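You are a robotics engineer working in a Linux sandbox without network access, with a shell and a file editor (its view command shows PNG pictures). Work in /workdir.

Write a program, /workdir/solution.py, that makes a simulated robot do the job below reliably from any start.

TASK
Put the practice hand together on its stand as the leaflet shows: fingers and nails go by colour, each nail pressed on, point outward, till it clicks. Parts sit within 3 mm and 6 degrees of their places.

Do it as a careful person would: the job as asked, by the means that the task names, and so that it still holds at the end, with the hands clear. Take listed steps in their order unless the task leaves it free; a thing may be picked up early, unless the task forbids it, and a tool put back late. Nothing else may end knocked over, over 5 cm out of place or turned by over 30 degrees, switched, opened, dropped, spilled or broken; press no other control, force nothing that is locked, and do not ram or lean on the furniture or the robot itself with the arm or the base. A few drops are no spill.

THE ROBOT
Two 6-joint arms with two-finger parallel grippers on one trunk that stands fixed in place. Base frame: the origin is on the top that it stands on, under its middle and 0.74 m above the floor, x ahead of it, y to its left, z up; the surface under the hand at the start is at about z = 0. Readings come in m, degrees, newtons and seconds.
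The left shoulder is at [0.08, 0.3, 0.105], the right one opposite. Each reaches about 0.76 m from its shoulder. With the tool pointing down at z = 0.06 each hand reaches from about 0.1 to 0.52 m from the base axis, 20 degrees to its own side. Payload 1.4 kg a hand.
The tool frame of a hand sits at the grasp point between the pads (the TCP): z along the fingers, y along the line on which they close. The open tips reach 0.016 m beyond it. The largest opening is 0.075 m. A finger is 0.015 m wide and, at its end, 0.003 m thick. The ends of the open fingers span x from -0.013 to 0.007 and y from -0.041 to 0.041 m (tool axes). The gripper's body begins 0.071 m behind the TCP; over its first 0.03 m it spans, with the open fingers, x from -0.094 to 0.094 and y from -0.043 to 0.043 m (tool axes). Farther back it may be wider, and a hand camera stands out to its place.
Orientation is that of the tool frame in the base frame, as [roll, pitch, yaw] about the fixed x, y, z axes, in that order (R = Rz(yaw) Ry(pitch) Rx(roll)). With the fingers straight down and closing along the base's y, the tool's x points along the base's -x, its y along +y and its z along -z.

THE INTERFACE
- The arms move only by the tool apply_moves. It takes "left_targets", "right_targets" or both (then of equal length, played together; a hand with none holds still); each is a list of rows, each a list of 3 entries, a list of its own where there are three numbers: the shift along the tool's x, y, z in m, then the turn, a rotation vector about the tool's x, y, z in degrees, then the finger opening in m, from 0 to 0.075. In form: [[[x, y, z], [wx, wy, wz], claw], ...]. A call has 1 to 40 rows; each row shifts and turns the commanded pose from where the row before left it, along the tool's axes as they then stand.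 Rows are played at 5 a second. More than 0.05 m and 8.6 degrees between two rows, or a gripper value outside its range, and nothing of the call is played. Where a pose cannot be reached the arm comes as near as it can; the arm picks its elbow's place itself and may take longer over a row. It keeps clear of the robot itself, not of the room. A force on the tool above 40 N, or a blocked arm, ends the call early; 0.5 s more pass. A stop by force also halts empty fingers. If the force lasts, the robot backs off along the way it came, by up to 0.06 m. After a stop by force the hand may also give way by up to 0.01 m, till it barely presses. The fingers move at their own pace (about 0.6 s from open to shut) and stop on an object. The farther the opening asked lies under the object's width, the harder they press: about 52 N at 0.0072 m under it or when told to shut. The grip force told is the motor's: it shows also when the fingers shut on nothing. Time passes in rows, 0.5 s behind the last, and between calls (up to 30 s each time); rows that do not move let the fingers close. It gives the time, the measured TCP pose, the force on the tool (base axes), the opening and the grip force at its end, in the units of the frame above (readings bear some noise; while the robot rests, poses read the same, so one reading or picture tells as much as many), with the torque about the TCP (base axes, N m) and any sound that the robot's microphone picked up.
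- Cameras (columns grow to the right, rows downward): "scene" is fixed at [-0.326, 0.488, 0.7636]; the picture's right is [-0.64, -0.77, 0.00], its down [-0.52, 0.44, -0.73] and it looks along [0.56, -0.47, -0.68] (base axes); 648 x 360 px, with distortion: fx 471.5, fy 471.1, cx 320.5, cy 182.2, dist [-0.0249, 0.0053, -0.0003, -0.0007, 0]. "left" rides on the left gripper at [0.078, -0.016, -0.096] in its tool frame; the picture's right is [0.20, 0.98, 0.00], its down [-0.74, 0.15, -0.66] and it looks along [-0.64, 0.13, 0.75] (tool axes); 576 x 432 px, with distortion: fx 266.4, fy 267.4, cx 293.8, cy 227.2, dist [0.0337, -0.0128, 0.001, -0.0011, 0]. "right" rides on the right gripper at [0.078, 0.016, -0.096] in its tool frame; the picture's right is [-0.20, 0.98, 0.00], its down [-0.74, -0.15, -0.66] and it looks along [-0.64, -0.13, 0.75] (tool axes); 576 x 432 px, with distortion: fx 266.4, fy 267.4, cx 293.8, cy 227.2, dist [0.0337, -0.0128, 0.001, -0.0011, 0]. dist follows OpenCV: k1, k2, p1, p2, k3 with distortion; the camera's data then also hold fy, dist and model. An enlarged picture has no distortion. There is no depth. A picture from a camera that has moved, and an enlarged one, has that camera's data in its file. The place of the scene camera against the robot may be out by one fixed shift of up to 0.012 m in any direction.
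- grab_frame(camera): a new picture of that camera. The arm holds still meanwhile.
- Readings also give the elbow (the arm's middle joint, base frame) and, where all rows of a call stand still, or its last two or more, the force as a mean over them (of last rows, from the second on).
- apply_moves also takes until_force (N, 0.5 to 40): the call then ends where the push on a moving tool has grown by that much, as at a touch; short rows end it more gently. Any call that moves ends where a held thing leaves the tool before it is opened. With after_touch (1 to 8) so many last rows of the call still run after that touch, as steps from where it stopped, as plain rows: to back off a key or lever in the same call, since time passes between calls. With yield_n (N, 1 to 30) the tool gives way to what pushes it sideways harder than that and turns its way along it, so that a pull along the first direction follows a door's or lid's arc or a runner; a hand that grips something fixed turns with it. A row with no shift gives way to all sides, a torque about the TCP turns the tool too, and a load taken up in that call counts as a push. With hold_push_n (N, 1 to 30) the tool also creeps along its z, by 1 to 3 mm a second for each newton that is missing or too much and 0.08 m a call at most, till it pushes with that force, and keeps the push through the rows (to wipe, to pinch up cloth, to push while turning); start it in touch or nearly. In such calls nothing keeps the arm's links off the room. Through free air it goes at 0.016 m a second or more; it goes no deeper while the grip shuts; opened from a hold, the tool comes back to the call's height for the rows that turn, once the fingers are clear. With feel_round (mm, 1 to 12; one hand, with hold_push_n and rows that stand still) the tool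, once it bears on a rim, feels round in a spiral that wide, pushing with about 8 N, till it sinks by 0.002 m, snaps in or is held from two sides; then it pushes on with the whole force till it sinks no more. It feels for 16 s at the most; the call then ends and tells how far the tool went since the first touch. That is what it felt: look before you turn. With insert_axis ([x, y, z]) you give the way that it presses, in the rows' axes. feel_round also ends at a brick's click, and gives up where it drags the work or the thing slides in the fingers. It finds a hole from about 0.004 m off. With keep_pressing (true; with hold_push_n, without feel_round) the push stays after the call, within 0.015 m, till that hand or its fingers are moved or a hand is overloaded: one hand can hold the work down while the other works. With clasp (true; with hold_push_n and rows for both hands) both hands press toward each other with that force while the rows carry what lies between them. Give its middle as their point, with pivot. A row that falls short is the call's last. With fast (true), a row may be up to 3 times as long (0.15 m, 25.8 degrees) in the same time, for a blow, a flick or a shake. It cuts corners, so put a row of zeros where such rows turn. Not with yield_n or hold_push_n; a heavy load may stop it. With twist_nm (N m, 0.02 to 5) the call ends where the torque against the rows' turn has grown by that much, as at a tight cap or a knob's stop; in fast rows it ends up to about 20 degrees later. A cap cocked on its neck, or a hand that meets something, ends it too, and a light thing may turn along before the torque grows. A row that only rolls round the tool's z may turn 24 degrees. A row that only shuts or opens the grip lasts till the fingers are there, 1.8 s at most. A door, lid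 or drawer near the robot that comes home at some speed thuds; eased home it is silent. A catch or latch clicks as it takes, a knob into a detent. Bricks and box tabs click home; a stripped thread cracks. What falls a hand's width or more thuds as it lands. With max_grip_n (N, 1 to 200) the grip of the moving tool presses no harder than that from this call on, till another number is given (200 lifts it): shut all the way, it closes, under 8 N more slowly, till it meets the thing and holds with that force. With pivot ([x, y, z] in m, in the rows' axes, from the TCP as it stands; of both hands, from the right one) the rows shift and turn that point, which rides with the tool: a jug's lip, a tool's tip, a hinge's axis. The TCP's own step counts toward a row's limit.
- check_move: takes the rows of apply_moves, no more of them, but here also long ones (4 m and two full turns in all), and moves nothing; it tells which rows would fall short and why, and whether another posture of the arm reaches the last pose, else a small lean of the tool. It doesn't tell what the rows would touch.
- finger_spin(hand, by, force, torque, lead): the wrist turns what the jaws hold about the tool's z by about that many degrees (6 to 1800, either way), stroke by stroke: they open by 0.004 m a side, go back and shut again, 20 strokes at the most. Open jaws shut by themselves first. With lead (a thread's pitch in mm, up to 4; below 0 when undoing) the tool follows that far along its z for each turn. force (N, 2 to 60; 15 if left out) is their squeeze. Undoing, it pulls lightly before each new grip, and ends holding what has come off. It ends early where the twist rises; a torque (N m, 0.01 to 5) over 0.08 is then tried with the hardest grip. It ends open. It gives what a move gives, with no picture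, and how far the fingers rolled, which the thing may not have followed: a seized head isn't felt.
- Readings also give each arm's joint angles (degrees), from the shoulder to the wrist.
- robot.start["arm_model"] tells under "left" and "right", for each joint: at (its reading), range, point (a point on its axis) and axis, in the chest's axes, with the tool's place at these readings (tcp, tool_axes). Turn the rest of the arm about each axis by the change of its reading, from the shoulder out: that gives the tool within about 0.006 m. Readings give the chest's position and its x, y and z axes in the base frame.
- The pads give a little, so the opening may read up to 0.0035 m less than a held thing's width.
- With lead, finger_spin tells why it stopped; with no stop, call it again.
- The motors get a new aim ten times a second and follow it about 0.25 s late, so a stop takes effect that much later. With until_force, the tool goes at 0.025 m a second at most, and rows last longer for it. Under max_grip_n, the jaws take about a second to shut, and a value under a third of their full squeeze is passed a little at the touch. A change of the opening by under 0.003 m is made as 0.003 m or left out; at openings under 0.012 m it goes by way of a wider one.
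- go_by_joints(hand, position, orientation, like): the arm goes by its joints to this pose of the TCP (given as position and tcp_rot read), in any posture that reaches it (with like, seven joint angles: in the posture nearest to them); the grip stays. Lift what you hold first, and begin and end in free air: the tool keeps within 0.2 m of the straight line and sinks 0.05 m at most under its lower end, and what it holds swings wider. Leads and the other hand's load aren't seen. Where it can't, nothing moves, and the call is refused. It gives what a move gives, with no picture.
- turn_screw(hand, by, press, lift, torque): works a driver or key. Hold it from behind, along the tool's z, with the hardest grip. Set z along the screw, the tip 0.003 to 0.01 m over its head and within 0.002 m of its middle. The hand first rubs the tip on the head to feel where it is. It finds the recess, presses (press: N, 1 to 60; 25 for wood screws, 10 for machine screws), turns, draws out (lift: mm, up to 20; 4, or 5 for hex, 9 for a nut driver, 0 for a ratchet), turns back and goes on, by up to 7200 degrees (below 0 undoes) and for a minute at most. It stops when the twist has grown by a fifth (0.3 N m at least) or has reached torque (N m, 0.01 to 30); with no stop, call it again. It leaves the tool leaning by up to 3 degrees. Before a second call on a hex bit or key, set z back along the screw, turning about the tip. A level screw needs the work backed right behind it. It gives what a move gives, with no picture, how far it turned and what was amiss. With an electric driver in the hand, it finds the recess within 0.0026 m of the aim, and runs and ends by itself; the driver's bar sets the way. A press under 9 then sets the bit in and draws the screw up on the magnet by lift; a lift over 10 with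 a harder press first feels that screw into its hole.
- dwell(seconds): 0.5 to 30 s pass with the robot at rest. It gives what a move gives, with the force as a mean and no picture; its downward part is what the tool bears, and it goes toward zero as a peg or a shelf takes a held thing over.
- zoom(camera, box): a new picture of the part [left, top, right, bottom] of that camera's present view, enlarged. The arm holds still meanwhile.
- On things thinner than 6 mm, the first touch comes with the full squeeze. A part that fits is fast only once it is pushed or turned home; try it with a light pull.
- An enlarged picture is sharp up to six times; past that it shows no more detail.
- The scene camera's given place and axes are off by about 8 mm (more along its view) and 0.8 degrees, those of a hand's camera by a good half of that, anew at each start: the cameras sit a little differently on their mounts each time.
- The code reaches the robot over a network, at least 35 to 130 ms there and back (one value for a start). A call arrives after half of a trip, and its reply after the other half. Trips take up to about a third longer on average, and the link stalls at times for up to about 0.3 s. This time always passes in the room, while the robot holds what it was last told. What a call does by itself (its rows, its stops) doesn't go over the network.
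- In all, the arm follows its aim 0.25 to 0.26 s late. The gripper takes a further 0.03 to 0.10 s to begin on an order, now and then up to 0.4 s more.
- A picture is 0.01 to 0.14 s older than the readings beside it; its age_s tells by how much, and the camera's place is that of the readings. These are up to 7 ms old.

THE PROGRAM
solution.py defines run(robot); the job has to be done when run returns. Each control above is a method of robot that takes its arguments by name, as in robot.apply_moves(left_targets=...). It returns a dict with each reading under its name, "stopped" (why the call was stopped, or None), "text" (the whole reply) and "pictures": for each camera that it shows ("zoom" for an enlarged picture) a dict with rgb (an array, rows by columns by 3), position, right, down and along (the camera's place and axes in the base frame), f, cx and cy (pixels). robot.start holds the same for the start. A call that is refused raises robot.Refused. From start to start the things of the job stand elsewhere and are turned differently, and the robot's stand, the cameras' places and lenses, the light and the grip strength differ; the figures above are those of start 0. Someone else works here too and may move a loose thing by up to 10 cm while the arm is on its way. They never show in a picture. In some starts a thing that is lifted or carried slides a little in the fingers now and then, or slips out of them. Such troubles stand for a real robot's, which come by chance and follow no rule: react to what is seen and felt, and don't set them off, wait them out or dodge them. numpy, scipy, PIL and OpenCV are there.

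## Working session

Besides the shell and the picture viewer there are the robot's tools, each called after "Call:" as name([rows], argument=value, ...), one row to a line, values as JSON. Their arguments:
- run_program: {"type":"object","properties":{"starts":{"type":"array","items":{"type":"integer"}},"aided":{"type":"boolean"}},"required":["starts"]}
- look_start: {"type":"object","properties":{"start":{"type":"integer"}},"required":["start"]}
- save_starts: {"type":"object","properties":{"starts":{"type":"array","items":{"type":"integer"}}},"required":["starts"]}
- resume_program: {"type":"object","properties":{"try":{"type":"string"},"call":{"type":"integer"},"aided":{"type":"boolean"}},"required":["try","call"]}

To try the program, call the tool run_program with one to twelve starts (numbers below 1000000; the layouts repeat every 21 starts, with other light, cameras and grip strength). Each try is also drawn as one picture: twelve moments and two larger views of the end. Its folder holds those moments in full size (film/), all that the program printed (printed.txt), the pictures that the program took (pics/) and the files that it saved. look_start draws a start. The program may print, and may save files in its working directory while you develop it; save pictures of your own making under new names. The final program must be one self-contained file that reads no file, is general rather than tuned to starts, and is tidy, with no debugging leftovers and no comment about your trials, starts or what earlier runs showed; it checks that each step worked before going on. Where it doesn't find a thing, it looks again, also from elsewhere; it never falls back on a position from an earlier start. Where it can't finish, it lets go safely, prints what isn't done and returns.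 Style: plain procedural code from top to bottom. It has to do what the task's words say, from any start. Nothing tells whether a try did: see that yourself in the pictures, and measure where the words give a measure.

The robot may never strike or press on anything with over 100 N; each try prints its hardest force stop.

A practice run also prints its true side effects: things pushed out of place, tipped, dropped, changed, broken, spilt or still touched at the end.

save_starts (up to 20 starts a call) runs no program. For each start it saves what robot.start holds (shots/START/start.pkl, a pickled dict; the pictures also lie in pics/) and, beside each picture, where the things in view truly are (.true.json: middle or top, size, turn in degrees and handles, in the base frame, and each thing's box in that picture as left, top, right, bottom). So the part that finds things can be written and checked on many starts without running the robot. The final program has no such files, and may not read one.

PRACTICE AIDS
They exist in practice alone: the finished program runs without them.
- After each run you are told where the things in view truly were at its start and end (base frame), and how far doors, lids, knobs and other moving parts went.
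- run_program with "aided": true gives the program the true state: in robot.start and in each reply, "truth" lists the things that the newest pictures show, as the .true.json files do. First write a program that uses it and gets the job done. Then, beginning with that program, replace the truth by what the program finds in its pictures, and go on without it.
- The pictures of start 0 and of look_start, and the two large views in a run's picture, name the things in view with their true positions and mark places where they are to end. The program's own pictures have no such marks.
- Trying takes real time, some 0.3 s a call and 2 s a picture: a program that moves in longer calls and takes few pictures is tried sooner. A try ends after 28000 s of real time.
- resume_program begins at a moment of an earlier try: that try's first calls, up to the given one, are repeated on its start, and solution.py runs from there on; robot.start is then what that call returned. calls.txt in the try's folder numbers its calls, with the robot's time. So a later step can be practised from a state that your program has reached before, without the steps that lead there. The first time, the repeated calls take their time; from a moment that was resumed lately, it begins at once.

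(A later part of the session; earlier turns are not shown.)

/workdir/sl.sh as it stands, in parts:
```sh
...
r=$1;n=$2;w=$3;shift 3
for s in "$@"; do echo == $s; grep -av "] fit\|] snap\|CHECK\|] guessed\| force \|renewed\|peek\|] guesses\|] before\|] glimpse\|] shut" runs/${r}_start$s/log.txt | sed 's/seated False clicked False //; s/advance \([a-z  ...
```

```bash
cd /workdir && cp release_8.py solution.py; for s in 585 586 589; do echo == $s; grep -a "STATE\|HELD\|SPOIL\|RELEASE\|MEND\|LETGO\|LOAD\|RESULT\|SETBACK\|EXC\|pick \|Error" runs/076_start$s/log.txt | sed 's/\[ *[-0-9.]* *[-0-9.]* *[-0-9.]* *[-0-9.]* *[-0-9.]* *\([-0-9]*\)[.0-9]* *\] T \[.*tilt/roll \1 true/; s/  */ /g' | cut -c1-80 | tr '\n' ';'; echo; done
```

```text
== 585
[251] STATE roll -0 true 0;[274] LOAD True roll -5 true 6;[274] HELD roll -5 true 6;[274] SPOIL [ 387. -615. 42. 83.7 0. 114. ];[285] RELEASE T [ 351. -602. 34.] yaw -96 tilt 113;[303] STATE roll 88 true 90;[322] LOAD True roll 92 true 91;[322] HELD roll 92 true 91;[322] SPOIL [ 377. -665. 12. 80.3 0. 114. ];[326] RELEASE T [ 347. -654. 10.] yaw -94 tilt 113;[337] STATE roll 91 true 90;[353] LOAD True roll 89 true 88;[353] HELD roll 89 true 88;[353] SPOIL [ 363. -653. 15.8 115.3 0. 162. ];[359] RELEASE T [ 333. -665. 10.] yaw -64 tilt 161;[377] STATE roll 177 true 180;[377] SPOILT T [ 332. -663. 8.] yaw -64 tilt 180;[377] MEND yellow finger roll 177 true 180;[377] pick right [-5.2 39.8 -4.4 90. 18.9 -9. ] cost 28.6;[396] LOAD True roll 176 true 180;[406] LOAD True roll 114 true 117;[412] LETGO roll 114 true 117;[429] MEND yellow finger roll 132 true 131;[429] pick right [-8.1 39.8 0.7 90. 48. -9. ] cost 22.6;[448] LOAD True roll 132 true 132;[451] LOAD True roll 95 true 97;[457] LETGO roll 96 true 98;[474] MEND yellow finger roll 91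 true 90;[474] pick right [-10. 40.5 7.8 -90. -88.7 0. ] cost 17.0;[493] LOAD True roll 87 true 87;[496] LOAD True roll 66 true 66;[502] LETGO roll 66 true 66;[511] MEND yellow finger roll 88 true 90;[511] pick right [-10.9 39. 8.4 90. -88.1 171. ] cost 15.2;[528] LOAD True roll 90 true 90;[532] LOAD True roll 42 true 43;[538] LETGO roll 42 true 43;[546] MEND yellow finger roll 0 true 0;[546] RESULT True T [ 363. -655. 8.] yaw -58 tilt 0;[549] STATE roll 0 true 0;[571] LOAD True roll 1 true 1;[571] HELD roll 1 true 1;[571] SPOIL [ 145. -709. 42. -117. 0. -114.];[581] RELEASE T [ 183. -718. 33.] yaw 63 tilt 117;[598] STATE roll -0 true 0;[621] LOAD True roll 3 true 4;[621] HELD roll 3 true 4;[621] SPOIL [ 283. -723. 42.9 162.3 0. 120. ];[632] RELEASE T [ 265. -757. 35.] yaw -17 tilt 120;[662] STATE roll -178 true 174;[662] SPOILT T [ 310. -768. 6.] yaw -7 tilt 174;[662] MEND green finger roll -178 true 174;[662] pick right [ -2. 41.1 -4.6 -90. -6.1 -27. ] cost 32.5;[676] LOAD True roll -179 true 174;[682] LOAD True roll 137 true 138;[687] LETGO roll 138 true 140;[705] MEND green finger roll 178 true 180;[705] pick right [ 4.2 44.8 -4.7 90. -14.7 -9. ] cost 29.3;[718] LOAD True roll 175 true 178;[726] LOAD True roll -119 true 118;[732] LETGO roll -119 true 118;[755] MEND green finger roll -133 true 131;[755] pick right [ 12.3 44.8 2.7 90. -63. -9. ] cost 21.3;[771] LOAD True roll -135 true 139;[775] LOAD True roll -78 true 82;[781] LETGO roll -78 true 82;[797] MEND green finger roll -91 true 90;[797] pick right [ 12.8 44.8 12.1 -90. -75.8 171. ] cost 14.4;[814] LOAD True roll -89 true 91;[818] LOAD True roll -38 true 37;[824] LETGO roll -36 true 35;[833] MEND green finger roll -3 true 0;[833] RESULT True T [ 215. -646. 8.] yaw 49 tilt 0;
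== 586
[120] STATE roll 0 true 0;[139] LOAD True roll 2 true 2;[139] HELD roll 2 true 2;[139] SPOIL [ 401. -247. 41.2 -8.9 0. -108. ];[149] RELEASE T [ 397. -207. 35.] yaw 173 tilt 109;[174] STATE roll 0 true 0;[185] LOAD True roll -0 true 3;[185] HELD roll -0 true 3;[185] SPOIL [ 399. -127. 42. -99.1 0. 114. ];[195] RELEASE T [ 434. -140. 44.] yaw 80 tilt 112;[211] STATE roll 88 true 90;[240] LOAD True roll 85 true 90;[240] HELD roll 85 true 90;[240] SPOIL [ 443. -63. 15.8 -173.4 0. 168. ];[249] RELEASE T [ 447. -103. 8.] yaw 7 tilt 173;[273] STATE roll 178 true 180;[273] SPOILT T [ 447. -103. 8.] yaw 9 tilt 180;[273] MEND blue finger roll 178 true 180;[273] pick right [-4.9 40.9 -4.5 90. 17.7 -9. ] cost 28.8;[286] LOAD True roll 177 true 179;[294] LOAD True roll 109 true 112;[298] LETGO roll 108 true 111;[309] MEND blue finger roll 135 true 131;[309] pick left [-12.1 40.9 2.2 90. 60.9 -9. ] cost 21.6;[331] LOAD True roll 129 true 131;[341] LOAD True roll 72 true 73;[347] LETGO roll 72 true 73;[362] MEND blue finger roll 92 true 90;[362] pick right [-12.8 40.1 12. 90. -76.5 171. ] cost 14.5;[384] LOAD True roll 93 true 91;[388] LOAD True roll 30 true 29;[394] LETGO roll 29 true 28;[406] MEND blue finger roll 45 true 48;[406] pick right [ -5.9 40.1 20.1 90. -29.7 171. ] cost 6.7;[423] LOAD True roll 48 true 46;[426] LOAD True roll -0 true 2;[431] LETGO roll -0 true 1;[435] MEND blue finger roll 0 true 0;[435] RESULT True T [250. 0. 8.] yaw -36 tilt 0;[440] STATE roll -0 true 0;[460] LOAD True roll 3 true 2;[460] HELD roll 3 true 2;[460] SPOIL [ 443. -285. 41.2 -59.5 0. -108. ];[470] RELEASE T [ 468. -260. 39.] yaw 122 tilt 110;[495] STATE roll 90 true 90;[512] LOAD True roll 85 true 88;[512] HELD roll 85 true 88;[512] SPOIL [ 507. -245. 15.8 -126.8 0. 168. ];[522] RELEASE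 T [ 533. -267. 9.] yaw 54 tilt 170;[533] STATE roll 176 true 180;[533] SPOILT T [ 532. -268. 8.] yaw 54 tilt 180;[533] MEND yellow finger roll 176 true 180;[533] pick right [ -5.4 39. -4.3 -90. -19.8 -9. ] cost 28.8;[548] LOAD True roll -178 true 180;[555] LOAD True roll 126 true 125;[560] LETGO roll 126 true 125;[574] MEND yellow finger roll 132 true 131;[574] pick right [-12.3 39. 2.7 -90. -63.2 -9. ] cost 21.2;[590] LOAD True roll 127 true 131;[596] LOAD True roll 66 true 70;[602] LETGO roll 65 true 69;[614] MEND yellow finger roll 90 true 90;[614] pick right [-12.7 39. 12.4 90. -74.3 171. ] cost 14.1;[631] LOAD True roll 91 true 90;[637] LOAD True roll 30 true 29;[643] LETGO roll 30 true 29;[655] MEND yellow finger roll 45 true 46;[655] pick right [ -4.7 37.5 21.1 90. -16. 162. ] cost 2.4;[671] LOAD True roll 47 true 47;[674] LOAD True roll 0 true 0;[680] LETGO roll 0 true 1;[683] MEND yellow finger roll 0 true 0;[683] RESULT True T [374. 7. 8.] yaw -44 tilt 0;
== 589
[124] STATE roll 0 true 0;[146] LOAD True roll -7 true 9;[146] HELD roll -7 true 9;[146] SPOIL [449. 275. 41.2 -88.8 0. 108. ];[156] RELEASE T [484. 272. 36.] yaw 94 tilt 105;[175] STATE roll -0 true 0;[193] LOAD True roll 6 true 7;[193] HELD roll 6 true 7;[193] SPOIL [ 485. 247. 41.2 -51.6 0. -108. ];[203] RELEASE T [510. 273. 33.] yaw 127 tilt 107;[219] STATE roll -179 true 180;[219] SPOILT T [539. 236. 8.] yaw 129 tilt 180;[219] MEND yellow finger roll -179 true 180;[219] pick left [ 4.5 39. -4.6 -90. 16.1 -9. ] cost 29.1;[242] LOAD True roll -179 true 179;[250] LOAD True roll -126 true 126;[256] LETGO roll -127 true 127;[278] MEND yellow finger roll -130 true 131;[278] pick left [ 10.5 39.8 1.9 90. -57.1 -9. ] cost 21.4;[296] LOAD True roll -130 true 133;[299] LOAD True roll -84 true 86;[305] LETGO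 roll -84 true 86;[318] MEND yellow finger roll -91 true 90;[318] pick left [ 12. 39.8 10. -90. -83.1 171. ] cost 14.7;[333] LOAD True roll -93 true 93;[337] LOAD True roll -41 true 42;[343] LETGO roll -42 true 42;[357] MEND yellow finger roll -91 true 90;[357] pick left [ 12. 39.8 10.1 -90. -83. 171. ] cost 14.7;[374] LOAD True roll -92 true 92;[380] LOAD True roll -35 true 36;[386] LETGO roll -36 true 36;[402] MEND yellow finger roll -43 true 46;[402] pick left [ 6.3 45.8 20. 90. 24. -144. ] cost 4.8;[416] LOAD True roll -41 true 38;[428] LOAD True roll -0 true 4;[434] LETGO roll 0 true 5;[438] MEND yellow finger roll -0 true 0;[438] RESULT True T [438. 135. 8.] yaw 7 tilt 0;[443] STATE roll 0 true 0;[469] LOAD True roll 8 true 8;[469] HELD roll 8 true 8;[469] SPOIL [ 295. 169. 40.4 105.5 0. -102. ];[480] RELEASE T [260. 147. 31.] yaw -74 tilt 101;[501] STATE roll -89 true 90;[522] LOAD True roll -93 true 93;[522] HELD roll -93 true 93;[522] SPOIL [ 285. 241. 15.8 56.7 0. -168. ];[530] RELEASE T [246. 264. 11.] yaw -123 tilt 169;[542] STATE roll -89 true 90;[561] LOAD True roll -98 true 99;[561] HELD roll -98 true 99;[561] SPOIL [329. 227. 16. 69.6 0. 180. ];[569] RELEASE T [287. 242. 10.] yaw -111 tilt 177;[583] STATE roll -90 true 90;[604] LOAD True roll -95 true 97;[604] HELD roll -95 true 97;[604] SPOIL [ 319. 237. 16. 67.6 0. -174. ];[612] RELEASE T [281. 251. 10.] yaw -113 tilt 176;[625] STATE roll -89 true 90;[645] LOAD True roll -98 true 101;[645] HELD roll -98 true 101;[645] SPOIL [ 333. 235. 16. 71.7 0. -174. ];[654] RELEASE T [298. 244. 10.] yaw -110 tilt 178;[659] SPOILT T [303. 257. 8.] yaw 160 tilt 90;[666] MEND green finger roll -88 true 90;[666] pick left [ 12.5 44.8 12.8 -90. -72.7 171. ] cost 13.9;[681] LOAD True roll -97 true 97;[688] LOAD True roll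 -29 true 30;[694] LETGO roll -28 true 31;[717] MEND green finger roll -41 true 43;[755] LOAD True roll -29 true 96;[764] LOAD False roll -1 true 68;[768] SETBACK the green finger slipped out of the jaws;[796] MEND green finger roll -82 true 90;[796] pick left [ 11.5 44. 11.9 90. 74.3 171. ] cost 13.4;[819] LOAD True roll -89 true 93;[822] LOAD True roll -54 true 58;[827] LETGO roll -52 true 57;[856] MEND green finger roll -90 true 90;[856] pick left [ 11.8 45.5 12.2 90. 74.2 180. ] cost 14.6;[879] LOAD True roll -95 true 91;[884] LOAD True roll -48 true 45;[889] LETGO roll -46 true 43;[911] MEND green finger roll -41 true 43;[951] LOAD True roll -29 true 33;[957] LOAD True roll -0 true 3;[960] LETGO roll 0 true 0;[963] MEND green finger roll 0 true 0;[963] RESULT True T [130. 83. 8.] yaw 18 tilt 0;
```

```bash
cd /workdir && grep -n "0\.7\b" src/*.py | head -20 && ls -la --time-style=full-iso runs | tail -30
```

```text
src/20_shapes.py:130:    levels = (0, 0.08, 0.25, 0.5, 0.7, 0.85, 0.95, 1)
src/30_arm.py:27:BIAS_SPREAD = np.array([0.7, 0.8, 0.9, 2.5, 1.8, 2.5]) * DEG
src/50_seeing.py:16:    image = cv2.GaussianBlur(picture["rgb"].astype(np.float32) / 255, (0, 0), 0.7)
src/50_seeing.py:157:    favoured = strength * np.exp(-0.7 * (offsets / reach[:, None]) ** 2) * (np.abs(offsets) <= reach[:, None])
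src/50_seeing.py:194:    for reach in (2.5, 1.6, 1.0, 0.7, 0.5, 0.5):
src/50_seeing.py:239:        loosen(job, body, (fit.surprise - 4) * (spread(1, 1, 1, 1, 1, 1) if body.hand else spread(1.5, 1.5, 0, 0, 0, 0.7)))
src/60_moving.py:100:    arm.band = np.clip(arm.band + 0.15 * ways * beyond * (gain > 0.5), 0.7 * FRICTION_BAND, 1.5 * FRICTION_BAND)
src/60_moving.py:180:        follow(job, arm, [arm.q + np.clip(turns, -2 * DEG, 2 * DEG) * (shifts > 0.7)])
src/60_moving.py:189:        if short > 0.7 * MM:
src/74_spotting.py:74:    scores = [group.mean(-1) / np.maximum((group != 0).mean(-1), 0.7) for group in groups]
src/74_spotting.py:75:    return 0.7 * np.mean(scores, 0) + 0.3 * np.min(scores, 0)
src/75_finding.py:7:VIEW_NOISE = np.diag(spread(0.7, 0.7, 0.7, 0.4, 0.4, 0.4) ** 2)
src/75_finding.py:100:    small.worths = np.array([np.maximum(colour, 0.5 * colour), -0.7 * (colour + np.maximum(table, 0))]) * share
src/75_finding.py:187:    if score > max(0.7 if body.kind == "nail" else 0.3, body.likeness - 0.1):
src/80_planning.py:16:                     fit=certainty(0.7, 0.7, 0.15, 0.3, 0.5, np.inf)),
src/80_planning.py:18:                   key=(0, TAB_MIDDLE * MM, -TAB_DEPTH * MM), fit=certainty(0.5, 0.7, 2, 3, 3, 4))}
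src/85_handling.py:14:    ways = [raised(tool @ shift(z=-share * height), (1 - 0.7 * share) * height) for share in (0, 0.35, 0.7, 1)]
src/85_handling.py:41:    if not look_at(job, arm.camera, body, least_match=0.7):
src/85_handling.py:54:    best = max((fit for fit in fits if fit and fit.match > 0.7), key=lambda fit: fit.quality, default=None)
src/85_handling.py:96:    shut_on(job, arm, body, 0.7 * width - 2 * MM, width + 4 * MM, HANDLING[body.kind].squeeze)
drwxr-xr-x   4 agent agent  4096 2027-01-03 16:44:18.608078539 +0000 073_start2222
drwxr-xr-x   4 agent agent  4096 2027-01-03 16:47:43.164087167 +0000 073_start2243
drwxr-xr-x   4 agent agent  4096 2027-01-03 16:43:48.536077271 +0000 073_start563
drwxr-xr-x   4 agent agent 12288 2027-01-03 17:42:26.120225637 +0000 074_start563
drwxr-xr-x   4 agent agent 12288 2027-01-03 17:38:45.520216332 +0000 074_start573
drwxr-xr-x   4 agent agent 12288 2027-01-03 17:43:51.288229229 +0000 074_start574
drwxr-xr-x   4 agent agent  4096 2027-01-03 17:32:00.428199246 +0000 074_start575
drwxr-xr-x   4 agent agent 12288 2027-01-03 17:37:39.704213556 +0000 074_start576
drwxr-xr-x   4 agent agent  4096 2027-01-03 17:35:37.622508451 +0000 074_start577
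drwxr-xr-x   4 agent agent 12288 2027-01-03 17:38:52.512216627 +0000 074_start578
drwxr-xr-x   4 agent agent 12288 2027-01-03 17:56:51.484262137 +0000 074_start579
drwxr-xr-x   4 agent agent  4096 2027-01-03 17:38:03.480214559 +0000 074_start580
drwxr-xr-x   4 agent agent 12288 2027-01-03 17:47:27.572238352 +0000 074_start581
drwxr-xr-x   4 agent agent  4096 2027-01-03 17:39:41.440218691 +0000 074_start583
drwxr-xr-x   4 agent agent 12288 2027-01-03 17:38:01.064214457 +0000 074_start584
drwxr-xr-x   4 agent agent  4096 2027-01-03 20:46:05.796690428 +0000 075_start585
drwxr-xr-x   4 agent agent  4096 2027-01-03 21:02:18.512731456 +0000 075_start586
drwxr-xr-x   4 agent agent  4096 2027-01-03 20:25:16.984637756 +0000 075_start587
drwxr-xr-x   4 agent agent  4096 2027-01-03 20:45:38.920689295 +0000 075_start588
drwxr-xr-x   4 agent agent  4096 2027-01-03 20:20:56.776626781 +0000 075_start589
drwxr-xr-x   4 agent agent  4096 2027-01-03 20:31:59.076654715 +0000 075_start590
drwxr-xr-x   4 agent agent  4096 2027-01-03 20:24:07.008634804 +0000 075_start591
drwxr-xr-x   4 agent agent  4096 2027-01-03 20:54:57.432712852 +0000 075_start592
drwxr-xr-x   4 agent agent  4096 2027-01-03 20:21:22.272627856 +0000 075_start597
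drwxr-xr-x   4 agent agent  4096 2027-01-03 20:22:50.688631585 +0000 075_start600
drwxr-xr-x   4 agent agent  4096 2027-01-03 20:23:56.912634378 +0000 075_start601
drwxr-xr-x   4 agent agent  4096 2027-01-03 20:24:09.300634901 +0000 075_start605
drwxr-xr-x   4 agent agent  4096 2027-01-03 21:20:45.208778135 +0000 076_start585
drwxr-xr-x   4 agent agent  4096 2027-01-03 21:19:17.176774422 +0000 076_start586
drwxr-xr-x   4 agent agent  4096 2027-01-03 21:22:27.284782440 +0000 076_start589
```

```bash
cd /workdir && grep -h -E "UNPROVEN|as before|slot" runs/076_*/log.txt | head -40; diff <(cat src_075/*.py) <(cat src/*.py)
```

```text
[245] slot True 0.00 8 8 colour [0.6] proven False
[251] slot True 0.29 15 15 colour [0.7] proven True
[290] UNPROVEN yellow finger [ 378.4 -610.6   36.6   83.9    0.4  114.2] 0.2877715 T [ 353. -660.    8.] yaw 7 tilt 90
[294] slot True 1.33 6 8 colour [0.9] proven True
[303] slot True 0.88 11 15 colour [0.8] proven True
[330] UNPROVEN yellow finger [ 376.1 -669.7   11.1   80.2    2.3  101.5] 0.88242066 T [ 346. -657.    8.] yaw -8 tilt 90
[332] slot True 0.72 8 8 colour [0.9] proven True
[337] slot True 0.69 13 15 colour [0.7] proven True
[364] UNPROVEN yellow finger [ 361.6 -650.6   16.   115.3    0.6  165. ] 0.6867583 T [ 332. -663.    8.] yaw -64 tilt 180
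[368] slot True 1.04 6 8 colour [0.9] proven False
[377] slot True 1.02 11 15 colour [0.8] proven True
[418] UNPROVEN yellow finger [ 360.8 -673.3   14.8  -30.3   -1.4  128.4] 1.0234126 T [ 386. -645.    9.] yaw 151 tilt 131
[421] slot True 1.08 6 8 colour [0.9] proven True
[429] slot True 1.11 11 15 colour [0.9] proven True
[463] UNPROVEN yellow finger [ 360.3 -701.4   10.6  -33.3   -2.1   95.2] 1.1051674 T [ 388. -675.    8.] yaw -123 tilt 90
[465] slot True 1.14 6 8 colour [0.7] proven True
[474] slot True 1.12 11 15 colour [0.8] proven True
[505] UNPROVEN yellow finger [ 333.9 -644.9    9.6  -60.5   -3.3   56. ] 1.1150087 T [ 372. -633.    8.] yaw -149 tilt 90
[508] slot True 0.90 6 8 colour [0.8] proven True
[511] slot True 1.01 11 15 colour [0.8] proven True
[543] UNPROVEN yellow finger [ 333.  -677.5    7.3  -58.5   -0.1   42. ] 1.0060767 T [ 363. -655.    8.] yaw -58 tilt 0
[546] slot True 0.31 8 8 colour [0.9] proven True
[549] slot True 0.31 8 8 colour [0.9] proven True
[587] UNPROVEN green finger [ 140.2 -703.8   38.  -117.6   -0.2 -114.6] 0.31190583 T [ 177. -738.    8.] yaw -134 tilt 0
[591] slot True 0.25 8 8 colour [0.8] proven True
[598] slot True 0.18 15 15 colour [0.8] proven True
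[637] UNPROVEN green finger [ 282.1 -719.5   38.9  162.7   -0.6  119.7] 0.18266746 T [ 310. -768.    6.] yaw -7 tilt 174
[641] slot True 1.01 6 8 colour [0.8] proven True
[650] slot True 0.95 11 15 colour [0.9] proven False
[662] slot True 1.19 11 16 colour [0.8] proven True
[693] UNPROVEN green finger [ 232.1 -714.4   17.3  -58.     1.3  139.3] 1.1866124 T [ 271. -700.    8.] yaw 121 tilt 180
[695] slot True 1.07 6 8 colour [1.] proven True
[705] slot True 1.04 11 15 colour [0.6] proven True
[738] UNPROVEN green finger [ 237.7 -705.8   12.4   40.6   -0.1 -123.2] 1.0375105 T [ 209. -679.    9.] yaw -141 tilt 131
[740] slot True 1.04 8 8 colour [0.5] proven False
[744] slot True 1.12 11 15 colour [0.8] proven True
[755] slot True 0.73 16 16 colour [0.8] proven True
[786] UNPROVEN green finger [ 256.4 -687.9    7.4   49.2   -0.7  -86.1] 0.7263187 T [ 223. -667.    8.] yaw 139 tilt 90
[790] slot True 0.73 8 8 colour [0.7] proven False
[797] slot True 1.14 11 15 colour [0.6] proven True
1221a1222,1231
> def flat_arcs(job, arm, goal):
>     """Stops along ever wider arcs to a goal, on which a load stays level and near the table."""
>     start, end = true_links(arm, np.array([arm.q, goal]))[-1]
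>     shares = np.array([0.08, 0.25, 0.5, 0.75, 0.92])[:, None]
>     bulges = job.random.uniform((-0.15, -0.15, 0.02), (0.15, 0.15, 0.08), (60, 3)) * np.linspace(0.1, 1, 60)[:, None]
>     bulges = np.pad(bulges, ((0, 0), (0, 3)))[:, None] * 2 * np.sqrt(shares * (1 - shares))
>     arcs = readings_for(arm, nudged(start, shares * step_between(start, end) + bulges))
>     return [[*stops, goal] for stops in arcs[joint_room(arcs).min(-1) > -JOINT_RESERVE / 2]]
> 
> 
1237,1238c1247,1249
<     if open_way(*ends):
<         return [goal]
---
>     for stops in [[goal]] + ([] if arm.load is None else flat_arcs(job, arm, goal)):
>         if all(open_way(*leg) for leg in zip([arm.q] + stops, stops)):
>             return stops
1244a1256
>     heights = 0 if arm.load is None else (links(arm.base, stops)[-1] @ arm.load.pose)[:, Z, 3]
1246c1258
<     for stop in stops[np.argsort(effort(stops - arm.q) + effort(stops - goal))[:700]]:
---
>     for stop in stops[np.argsort(effort(stops - arm.q) + effort(stops - goal) + 10 * heights)[:700]]:
1701a1714,1719
> def tip_in_view(job, view, body, pose):
>     """Whether nothing hides a finger's slot, or the nail on it. Only they tell for sure which side is up."""
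>     corners = carry(pose, body.shape.marks[-1].corners)
>     return shows_all(view, corners) and in_sight(job, view.pose[:3, 3], corners, [body]).all()
> 
> 
1707c1725
<     if slot.sort != "dark" or not (shows_all(view, bed) and in_sight(job, view.pose[:3, 3], inside, [body]).all()):
---
>     if slot.sort != "dark" or not (shows_all(view, bed) and tip_in_view(job, view, body, pose)):
1712a1731,1737
> def colour_shows(view, body, pose):
>     """Whether a finger's ball, and the nail on it, have its colour where a pose has them."""
>     marks = [carry(pose, part.corners) for part in body.shape.marks if part.sort == body.colour]
>     H.colour = [sample(view.signs[body.colour], pixels_of(view, points)).mean() for points in marks]
>     return all(sample(view.signs[body.colour], pixels_of(view, points)).mean() > -0.6 for points in marks)
> 
> 
1755,1757c1780,1786
<             guess = best_of(told or guesses)
<             whole = body.kind != "finger" or shows_all(view, carry(guess.pose, body.shape.corners))
<             clear = guess.sound and (len(views) > 1 or guess.fit.match > 0.75) and (bool(told) and whole or left == 0)
---
>             guess, proven = best_of(told or guesses), bool(told)
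>             clear = guess.sound and (len(views) > 1 or guess.fit.match > 0.75 and guess.pose[Z, Z] > 0.8)
>             if body.kind == "finger":
>                 clear &= colour_shows(view, body, guess.pose)
>                 proven &= shows_all(view, carry(guess.pose, body.shape.corners))
>                 proven &= body.seated or tip_in_view(job, view, body, guess.pose)
>             clear &= proven or left == 0
1760c1789
<         say('slot', credible(job, view, body, guess.pose), '%.2f' % H.ratio, len(told), len(guesses)) if body.kind == 'finger' else None
---
>         say('slot', credible(job, view, body, guess.pose), '%.2f' % H.ratio, len(told), len(guesses), 'colour', np.array(H.colour), 'proven', proven) if body.kind == 'finger' else None
1771a1801,1811
> def lies_as_before(job, body):
>     """Whether a part that lay flat is seen to have slid a little at most."""
>     camera = go_to_look(job, corners_of(body), 0.2, [], 60 * DEG)
>     loosen(job, body, spread(2, 2, 0.2, 0.3, 0.3, 2))
>     body.seen = camera is not None and look_at(job, camera, body, least_match=0.75)
>     if body.seen:
>         body.seated = in_seat(body)
>     say('as before', body.name, body.seen, body.seated, tr(body))
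>     return body.seen
> 
> 
1778a1819,1820
>             if body.seated and lies_as_before(job, body):
>                 return True
2129c2171
<     """Rise clear of a part that was worked on, and look at it."""
---
>     """Rise clear of a part that was worked on, and look at it. A finger counts as seen only if it lies upright."""
2136c2178,2182
<     body.seen = look_at(job, arm.camera, body, least_match=0.75 if body.kind == "nail" else 0.55)
---
>     view = close_up(job, arm.camera, body)
>     body.seen = observe(job, view, body, 0.75 if body.kind == "nail" else 0.55)
>     if body.kind == "finger":
>         body.seen &= body.pose[Z, Z] > 0.9 and slot_shows(job, view, body, body.pose)
>         say('UNPROVEN', body.name, euler(body.pose), H.ratio, tr(body)) if not body.seen else None
2359c2405
<     Without a tilt the tool can be leant farthest, to put the finger down more upright.
---
>     The tool leans toward the finger's top, and has no tilt, so that it can roll the finger as far upright as may be.
2363c2409,2410
<     return tools, 4 * grasps.costs + 8 * np.abs(grasps.tools[:, Z, X] + 0.1)
---
>     rolls = np.abs(np.arctan2(tools[:, X, Z], -tools[:, Z, Z]))
>     return tools, 2 * grasps.costs + 8 * np.abs(grasps.tools[:, Z, X] + 0.1) + rolls / (6 * DEG)
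```

```bash
cd /workdir && grep -n -B12 -A14 "rolling_grasps(job" src/85_handling.py | sed -n 1,90p; grep -n "Z, Z\] *[<>]" src/*.py; ls -la --time-style=full-iso release_8.py release_7.py sol_roll.py; for d in runs/075_* runs/065_*; do echo $d $(stat -c %y $d | cut -c12-19) $(wc -l < $d/calls.txt) $(ls $d/pics | grep -c png) $(tail -1 $d/calls.txt | cut -c1-40); done
```

```text
src/75_finding.py:51:        tilt = 5 if body.kind == "nail" or rest[Z, Z] < 0.9 else 0.2
src/75_finding.py:189:        upright = [start for start in guesses_at(job, view, body, pose) if start[Z, Z] > 0.9]
src/75_finding.py:292:    if body.kind == "finger" and pose[Z, Z] > 0.8:
src/75_finding.py:328:                each.score -= 0.1 * (each.pose[Z, Z] < 0.8)
src/75_finding.py:331:            clear = guess.sound and (len(views) > 1 or guess.fit.match > 0.75 and guess.pose[Z, Z] > 0.8)
src/85_handling.py:67:        if body.kind == "nail" and abs(body.pose[Y, X]) > 0.8 and body.pose[Z, Z] < 0:
src/85_handling.py:146:        body.seen &= body.pose[Z, Z] > 0.9 and slot_shows(job, view, body, body.pose)
src/95_run.py:43:    if body.kind == "nail" and body.pose[Z, Z] < -0.5:
src/95_run.py:45:    elif body.kind == "finger" and body.pose[Z, Z] < 0.7:
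src/95_run.py:65:    if body.kind == "nail" and body.pose[Z, Z] > 0.5 and body.hand.width < 2 * TAB_WIDTH * MM and body.hand.misses < 3:
-rw-r--r-- 1 agent agent 134994 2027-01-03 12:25:30.051423571 +0000 release_7.py
-rw-r--r-- 1 agent agent 139336 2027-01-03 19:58:24.427721094 +0000 release_8.py
-rw-r--r-- 1 agent agent   2285 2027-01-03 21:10:30.699593472 +0000 sol_roll.py
runs/075_start585 20:46:05 1752 582 1752 2743.3 s apply_moves
runs/075_start586 21:02:18 2938 1070 2938 3660.2 s apply_moves
runs/075_start587 20:25:16 964 257 964 1313.9 s apply_moves
runs/075_start588 20:45:38 1845 521 1845 2326.5 s apply_moves
runs/075_start589 20:20:56 752 456 752 1487.0 s apply_moves
runs/075_start590 20:31:59 1254 337 1254 1559.5 s apply_moves
runs/075_start591 20:24:07 980 266 980 1223.8 s apply_moves
runs/075_start592 20:54:57 1846 498 1846 3066.8 s apply_moves
runs/075_start597 20:21:22 787 225 787 1054.6 s apply_moves
runs/075_start600 20:22:50 948 250 948 1240.5 s apply_moves
runs/075_start601 20:23:56 928 279 928 1224.0 s apply_moves
runs/075_start605 20:24:09 1007 264 1007 1238.3 s apply_moves
runs/065_start537 12:23:29 1360 395 1360 1823.4 s apply_moves
runs/065_start538 12:13:24 1032 256 1032 1179.7 s apply_moves
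runs/065_start539 12:21:51 1274 318 1274 1546.9 s apply_moves
runs/065_start541 12:15:03 997 253 997 1156.5 s apply_moves
runs/065_start542 12:20:08 1249 317 1249 1476.2 s apply_moves
runs/065_start543 12:07:20 779 234 779 957.6 s apply_moves
runs/065_start544 12:25:03 1319 302 1319 1500.7 s apply_moves
runs/065_start545 12:11:36 878 235 878 1092.3 s apply_moves
runs/065_start546 12:12:59 984 272 984 1241.4 s apply_moves
runs/065_start547 12:19:11 1253 319 1253 1478.5 s apply_moves
runs/065_start548 12:20:38 1217 324 1217 1655.5 s apply_moves
```

```bash
cd /workdir && cat src/95_run.py
```

```text
# ---------------------------------------------------------------- the steps

STEP_TIME = 1200
JOB_TIME = 6000


def advance(job, body):
    """Take the next step with a part. True once it is seen in its place; a nail is there from its click on."""
    if body.kind == "nail" and body.clicked and not body.hand:
        if not merged(job, body):
            body.parent.seen &= body.seen and in_seat(body)
            merge_nail(job, body, inverse(body.parent.pose) @ body.pose if body.parent.seen else body.seat)
        return True
    job.part = body
    for each in (body.parent, body):
        if not each.seen and not each.hand and not merged(job, each):
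            find(job, each)
    if merged(job, body):
        if advance(job, body.parent):
            split_nail(job, body)
        return False
    offset, was_seated, body.seated = offset_of(body), body.seated, in_seat(body) and not body.hand
    say('advance', body.name, mmdeg(offset), 'seated', body.seated, 'clicked', body.clicked, tr(body))
    if was_seated and not body.seated:
        body.seated, body.seen, body.parent.seen = True, False, False
    elif body.parent is not job.stand and not body.parent.seated:
        clear_away(job, body.hand) if body.hand else advance(job, body.parent)
    elif body.seated and body.kind == "nail":
        press_home(job, body)
    elif body.seated and offset[Z] < 3 * MM and (body is job.palm or abs(offset[5]) < (2 + body.nudges / 2) * DEG):
        return True
    elif not body.hand and caught(body) and (body.seated or body.nudges < 3):
        straighten(job, body)
    else:
        move(job, body)
    return False


def take_up(job, plan, body):
    """Pick up a part in the way that suits how it lies, or first bring it nearer."""
    grasps, costs, width = plan.grasps, plan.held, HANDLING[body.kind].width
    if body.kind == "nail" and body.pose[Z, Z] < -0.5:
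        (grasps, costs), width = tab_grasps(), TAB_WIDTH * MM
    elif body.kind == "finger" and body.pose[Z, Z] < 0.7:
        grasps, costs = rolling_grasps(body)
    costs = costs + np.array([strain(plan.room, arm, body, body.pose @ grasps) for arm in job.arms])
    awkward = body.kind == "nail" and abs(body.pose[Z, X]) > 0.45 or not np.isfinite(costs).any()
    if (awkward or any(len(arm.failures) > 1 for arm in job.arms)) and lies_far_out(job, body) and rake(job, plan, body):
        return
    if awkward:
        pinch(job, plan, body)
    else:
        arm, grasp = cheapest(job, costs, grasps)
        say('pick', arm.side, euler(grasp), 'cost %.1f' % costs.min())
        pick(job, arm, body, grasp, width)


def move(job, body):
    plan = plan_for(job, body)
    if not body.hand:
        take_up(job, plan, body)
    if not body.hand:
        return
    if body.kind == "nail" and body.pose[Z, Z] > 0.5 and body.hand.width < 2 * TAB_WIDTH * MM and body.hand.misses < 3:
        body.hand.misses += 1
        hand_over(job, plan, body.hand)
    deliver(job, plan, body.hand)


def recover(job):
    """Free the hands from whatever they touch."""
    for arm in job.arms:
        if arm.load is not None and (arm.load.clicked or in_seat(arm.load)):
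            let_go(job, arm)
        elif tool_pose(arm)[Z, 3] < 0.08:
            if arm.load is None and arm.grip == 0:
                set_opening(job, arm, arm.opening + 8 * MM)
            rise(job, arm, 0.03)


def persist(job, step, subject, tries):
    """Repeat a step until it reports that it is done, freeing the hands after each setback.

    A refused call, or a computation that has no solution, is a setback too.
    """
    troubled, end = False, job.time + STEP_TIME
    for arm in job.arms:
        arm.failures = []
    for _ in range(tries):
        for arm in job.arms:
            arm.tried = None
        if job.time > end:
            break
        try:
            if troubled:
                troubled = False
                recover(job)
            if step(job, subject):
                return True
        except (Setback, job.robot.Refused, ValueError) as setback:
            print(f"Setback after {job.time:.0f} s: {setback}.")
            say('SETBACK', setback)
            troubled = True
            for arm in job.arms:
                arm.failures += [] if arm.tried is None else [arm.tried]
    return False


def wake(job, arm):
    """Draw an arm in without swinging it, find where its camera sits, and lift it above all that may stand about."""
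    renew_aim(job, arm)
    pass_through(job, arm, [np.r_[arm.q[0], LOOKOUT[1:]]])
    calibrate_camera(job, arm)
    pass_through(job, arm, [np.r_[arm.q[0], PERCH[1:]], parking(job, arm)])
    return True


def take_stock(job, things):
    """Look about until all things have been glimpsed. The leaflet is the one that the arms must know of."""
    return any(all(body.pose is not None for body in things) for _ in search(job, None)) or job.leaflet.pose is not None


def learn_arm(job, arm):
    """Learn an arm's errors by looking at the same things in several postures, first from afar."""
    landmarks = [body for body in [job.stand, job.palm] + job.fingers if body.pose is not None]
    nearest = sorted(landmarks, key=lambda body: abs(length(body.pose[:3, 3] - arm.foot) - 0.33))[:3]
    used = []
    park(job, other_arm(job, arm))
    for body, distance in zip(nearest + nearest, (0.33, 0.26, 0.22, 0.22, 0.22)):
        direction = take_vantage(job, arm, corners_of(body), distance, used)
        if direction is not None:
            used.append(direction)
            survey(job, wide_view(job, arm.camera, 1))
            look_at(job, arm.camera, body)
    return True


def check_hand(job, parts):
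    """Look over the parts on the stand from two sides. What does not show in its place counts as unseen."""
    used, unseen = [], list(parts)
    for body in parts:
        loosen(job, body, spread(0.5, 0.5, 0.5, 0.5, 0.5, 1.5))
    for _ in range(2):
        camera = go_to_look(job, np.vstack([corners_of(body) for body in parts]), 0.22, used, 55 * DEG)
        for body in parts if camera else ():
            if look_at(job, camera, body):
                unseen = [each for each in unseen if each is not body]
    for body in unseen:
        body.seen = False
    return True


def clear_away(job, arm):
    if arm.load is not None:
        plan = plan_for(job, arm.load)
        arm.misses = np.inf
        deliver(job, plan, arm)
    park(job, arm)
    return True


def assemble(job):
    """Put each part in its place in the leaflet's order. Returns those that are."""
    done = []
    for body in job.parts:
        if body is job.palm or any(body.parent is each for each in done):
            if persist(job, advance, body, 40 if job.time < JOB_TIME else 1):
                done.append(body)
                say('DONE', body.name, toff(body))
            else:
                say('FAILED', body.name, toff(body))
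                for arm in job.arms:
                    persist(job, clear_away, arm, 3)
            checkpoint(job)
    return done


def run(robot):
    job, done = new_job(robot), []
    if all(persist(job, wake, arm, 3) for arm in job.arms) and persist(job, take_stock, job.things, 2):
        for arm in job.arms:
            persist(job, learn_arm, arm, 2)
        checkpoint(job)
        for _ in range(4):
            handled = job.handled
            done = assemble(job)
            if not done or job.handled == handled or job.time > JOB_TIME:
                break
            persist(job, check_hand, [body for body in done if body.pose is not None], 2)
    for arm in job.arms:
        persist(job, clear_away, arm, 3)
    missing = [body.name for body in job.parts if not any(body is each for each in done)]
    print("Not in place: " + ", ".join(missing) + "." if missing else "The hand is together.")
```

```bash
cd /workdir && sed -i 's/elif body.kind == "finger" and body.pose\[Z, Z\] < 0.7:/elif body.kind == "finger" and body.pose[Z, Z] < 0.8:/' src/95_run.py && python3 release.py && cp solution.py release_9.py && cp -r src src_077 && python3 -c "import solution" && (python3 -m pyflakes solution.py 2>&1 | head; grep -n -E "say\(|show\(|\bH\.|checkpoint|open\(|truth" solution.py | head; wc -l solution.py; diff release_8.py release_9.py | grep -c '^[<>]')
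```

```text
2846 lines 141837 bytes
python3.13: No module named pyflakes
1698:def pins_show(view, pose):
1730:        return job.palm.seated or pins_show(view, pose)
2845 solution.py
68
```

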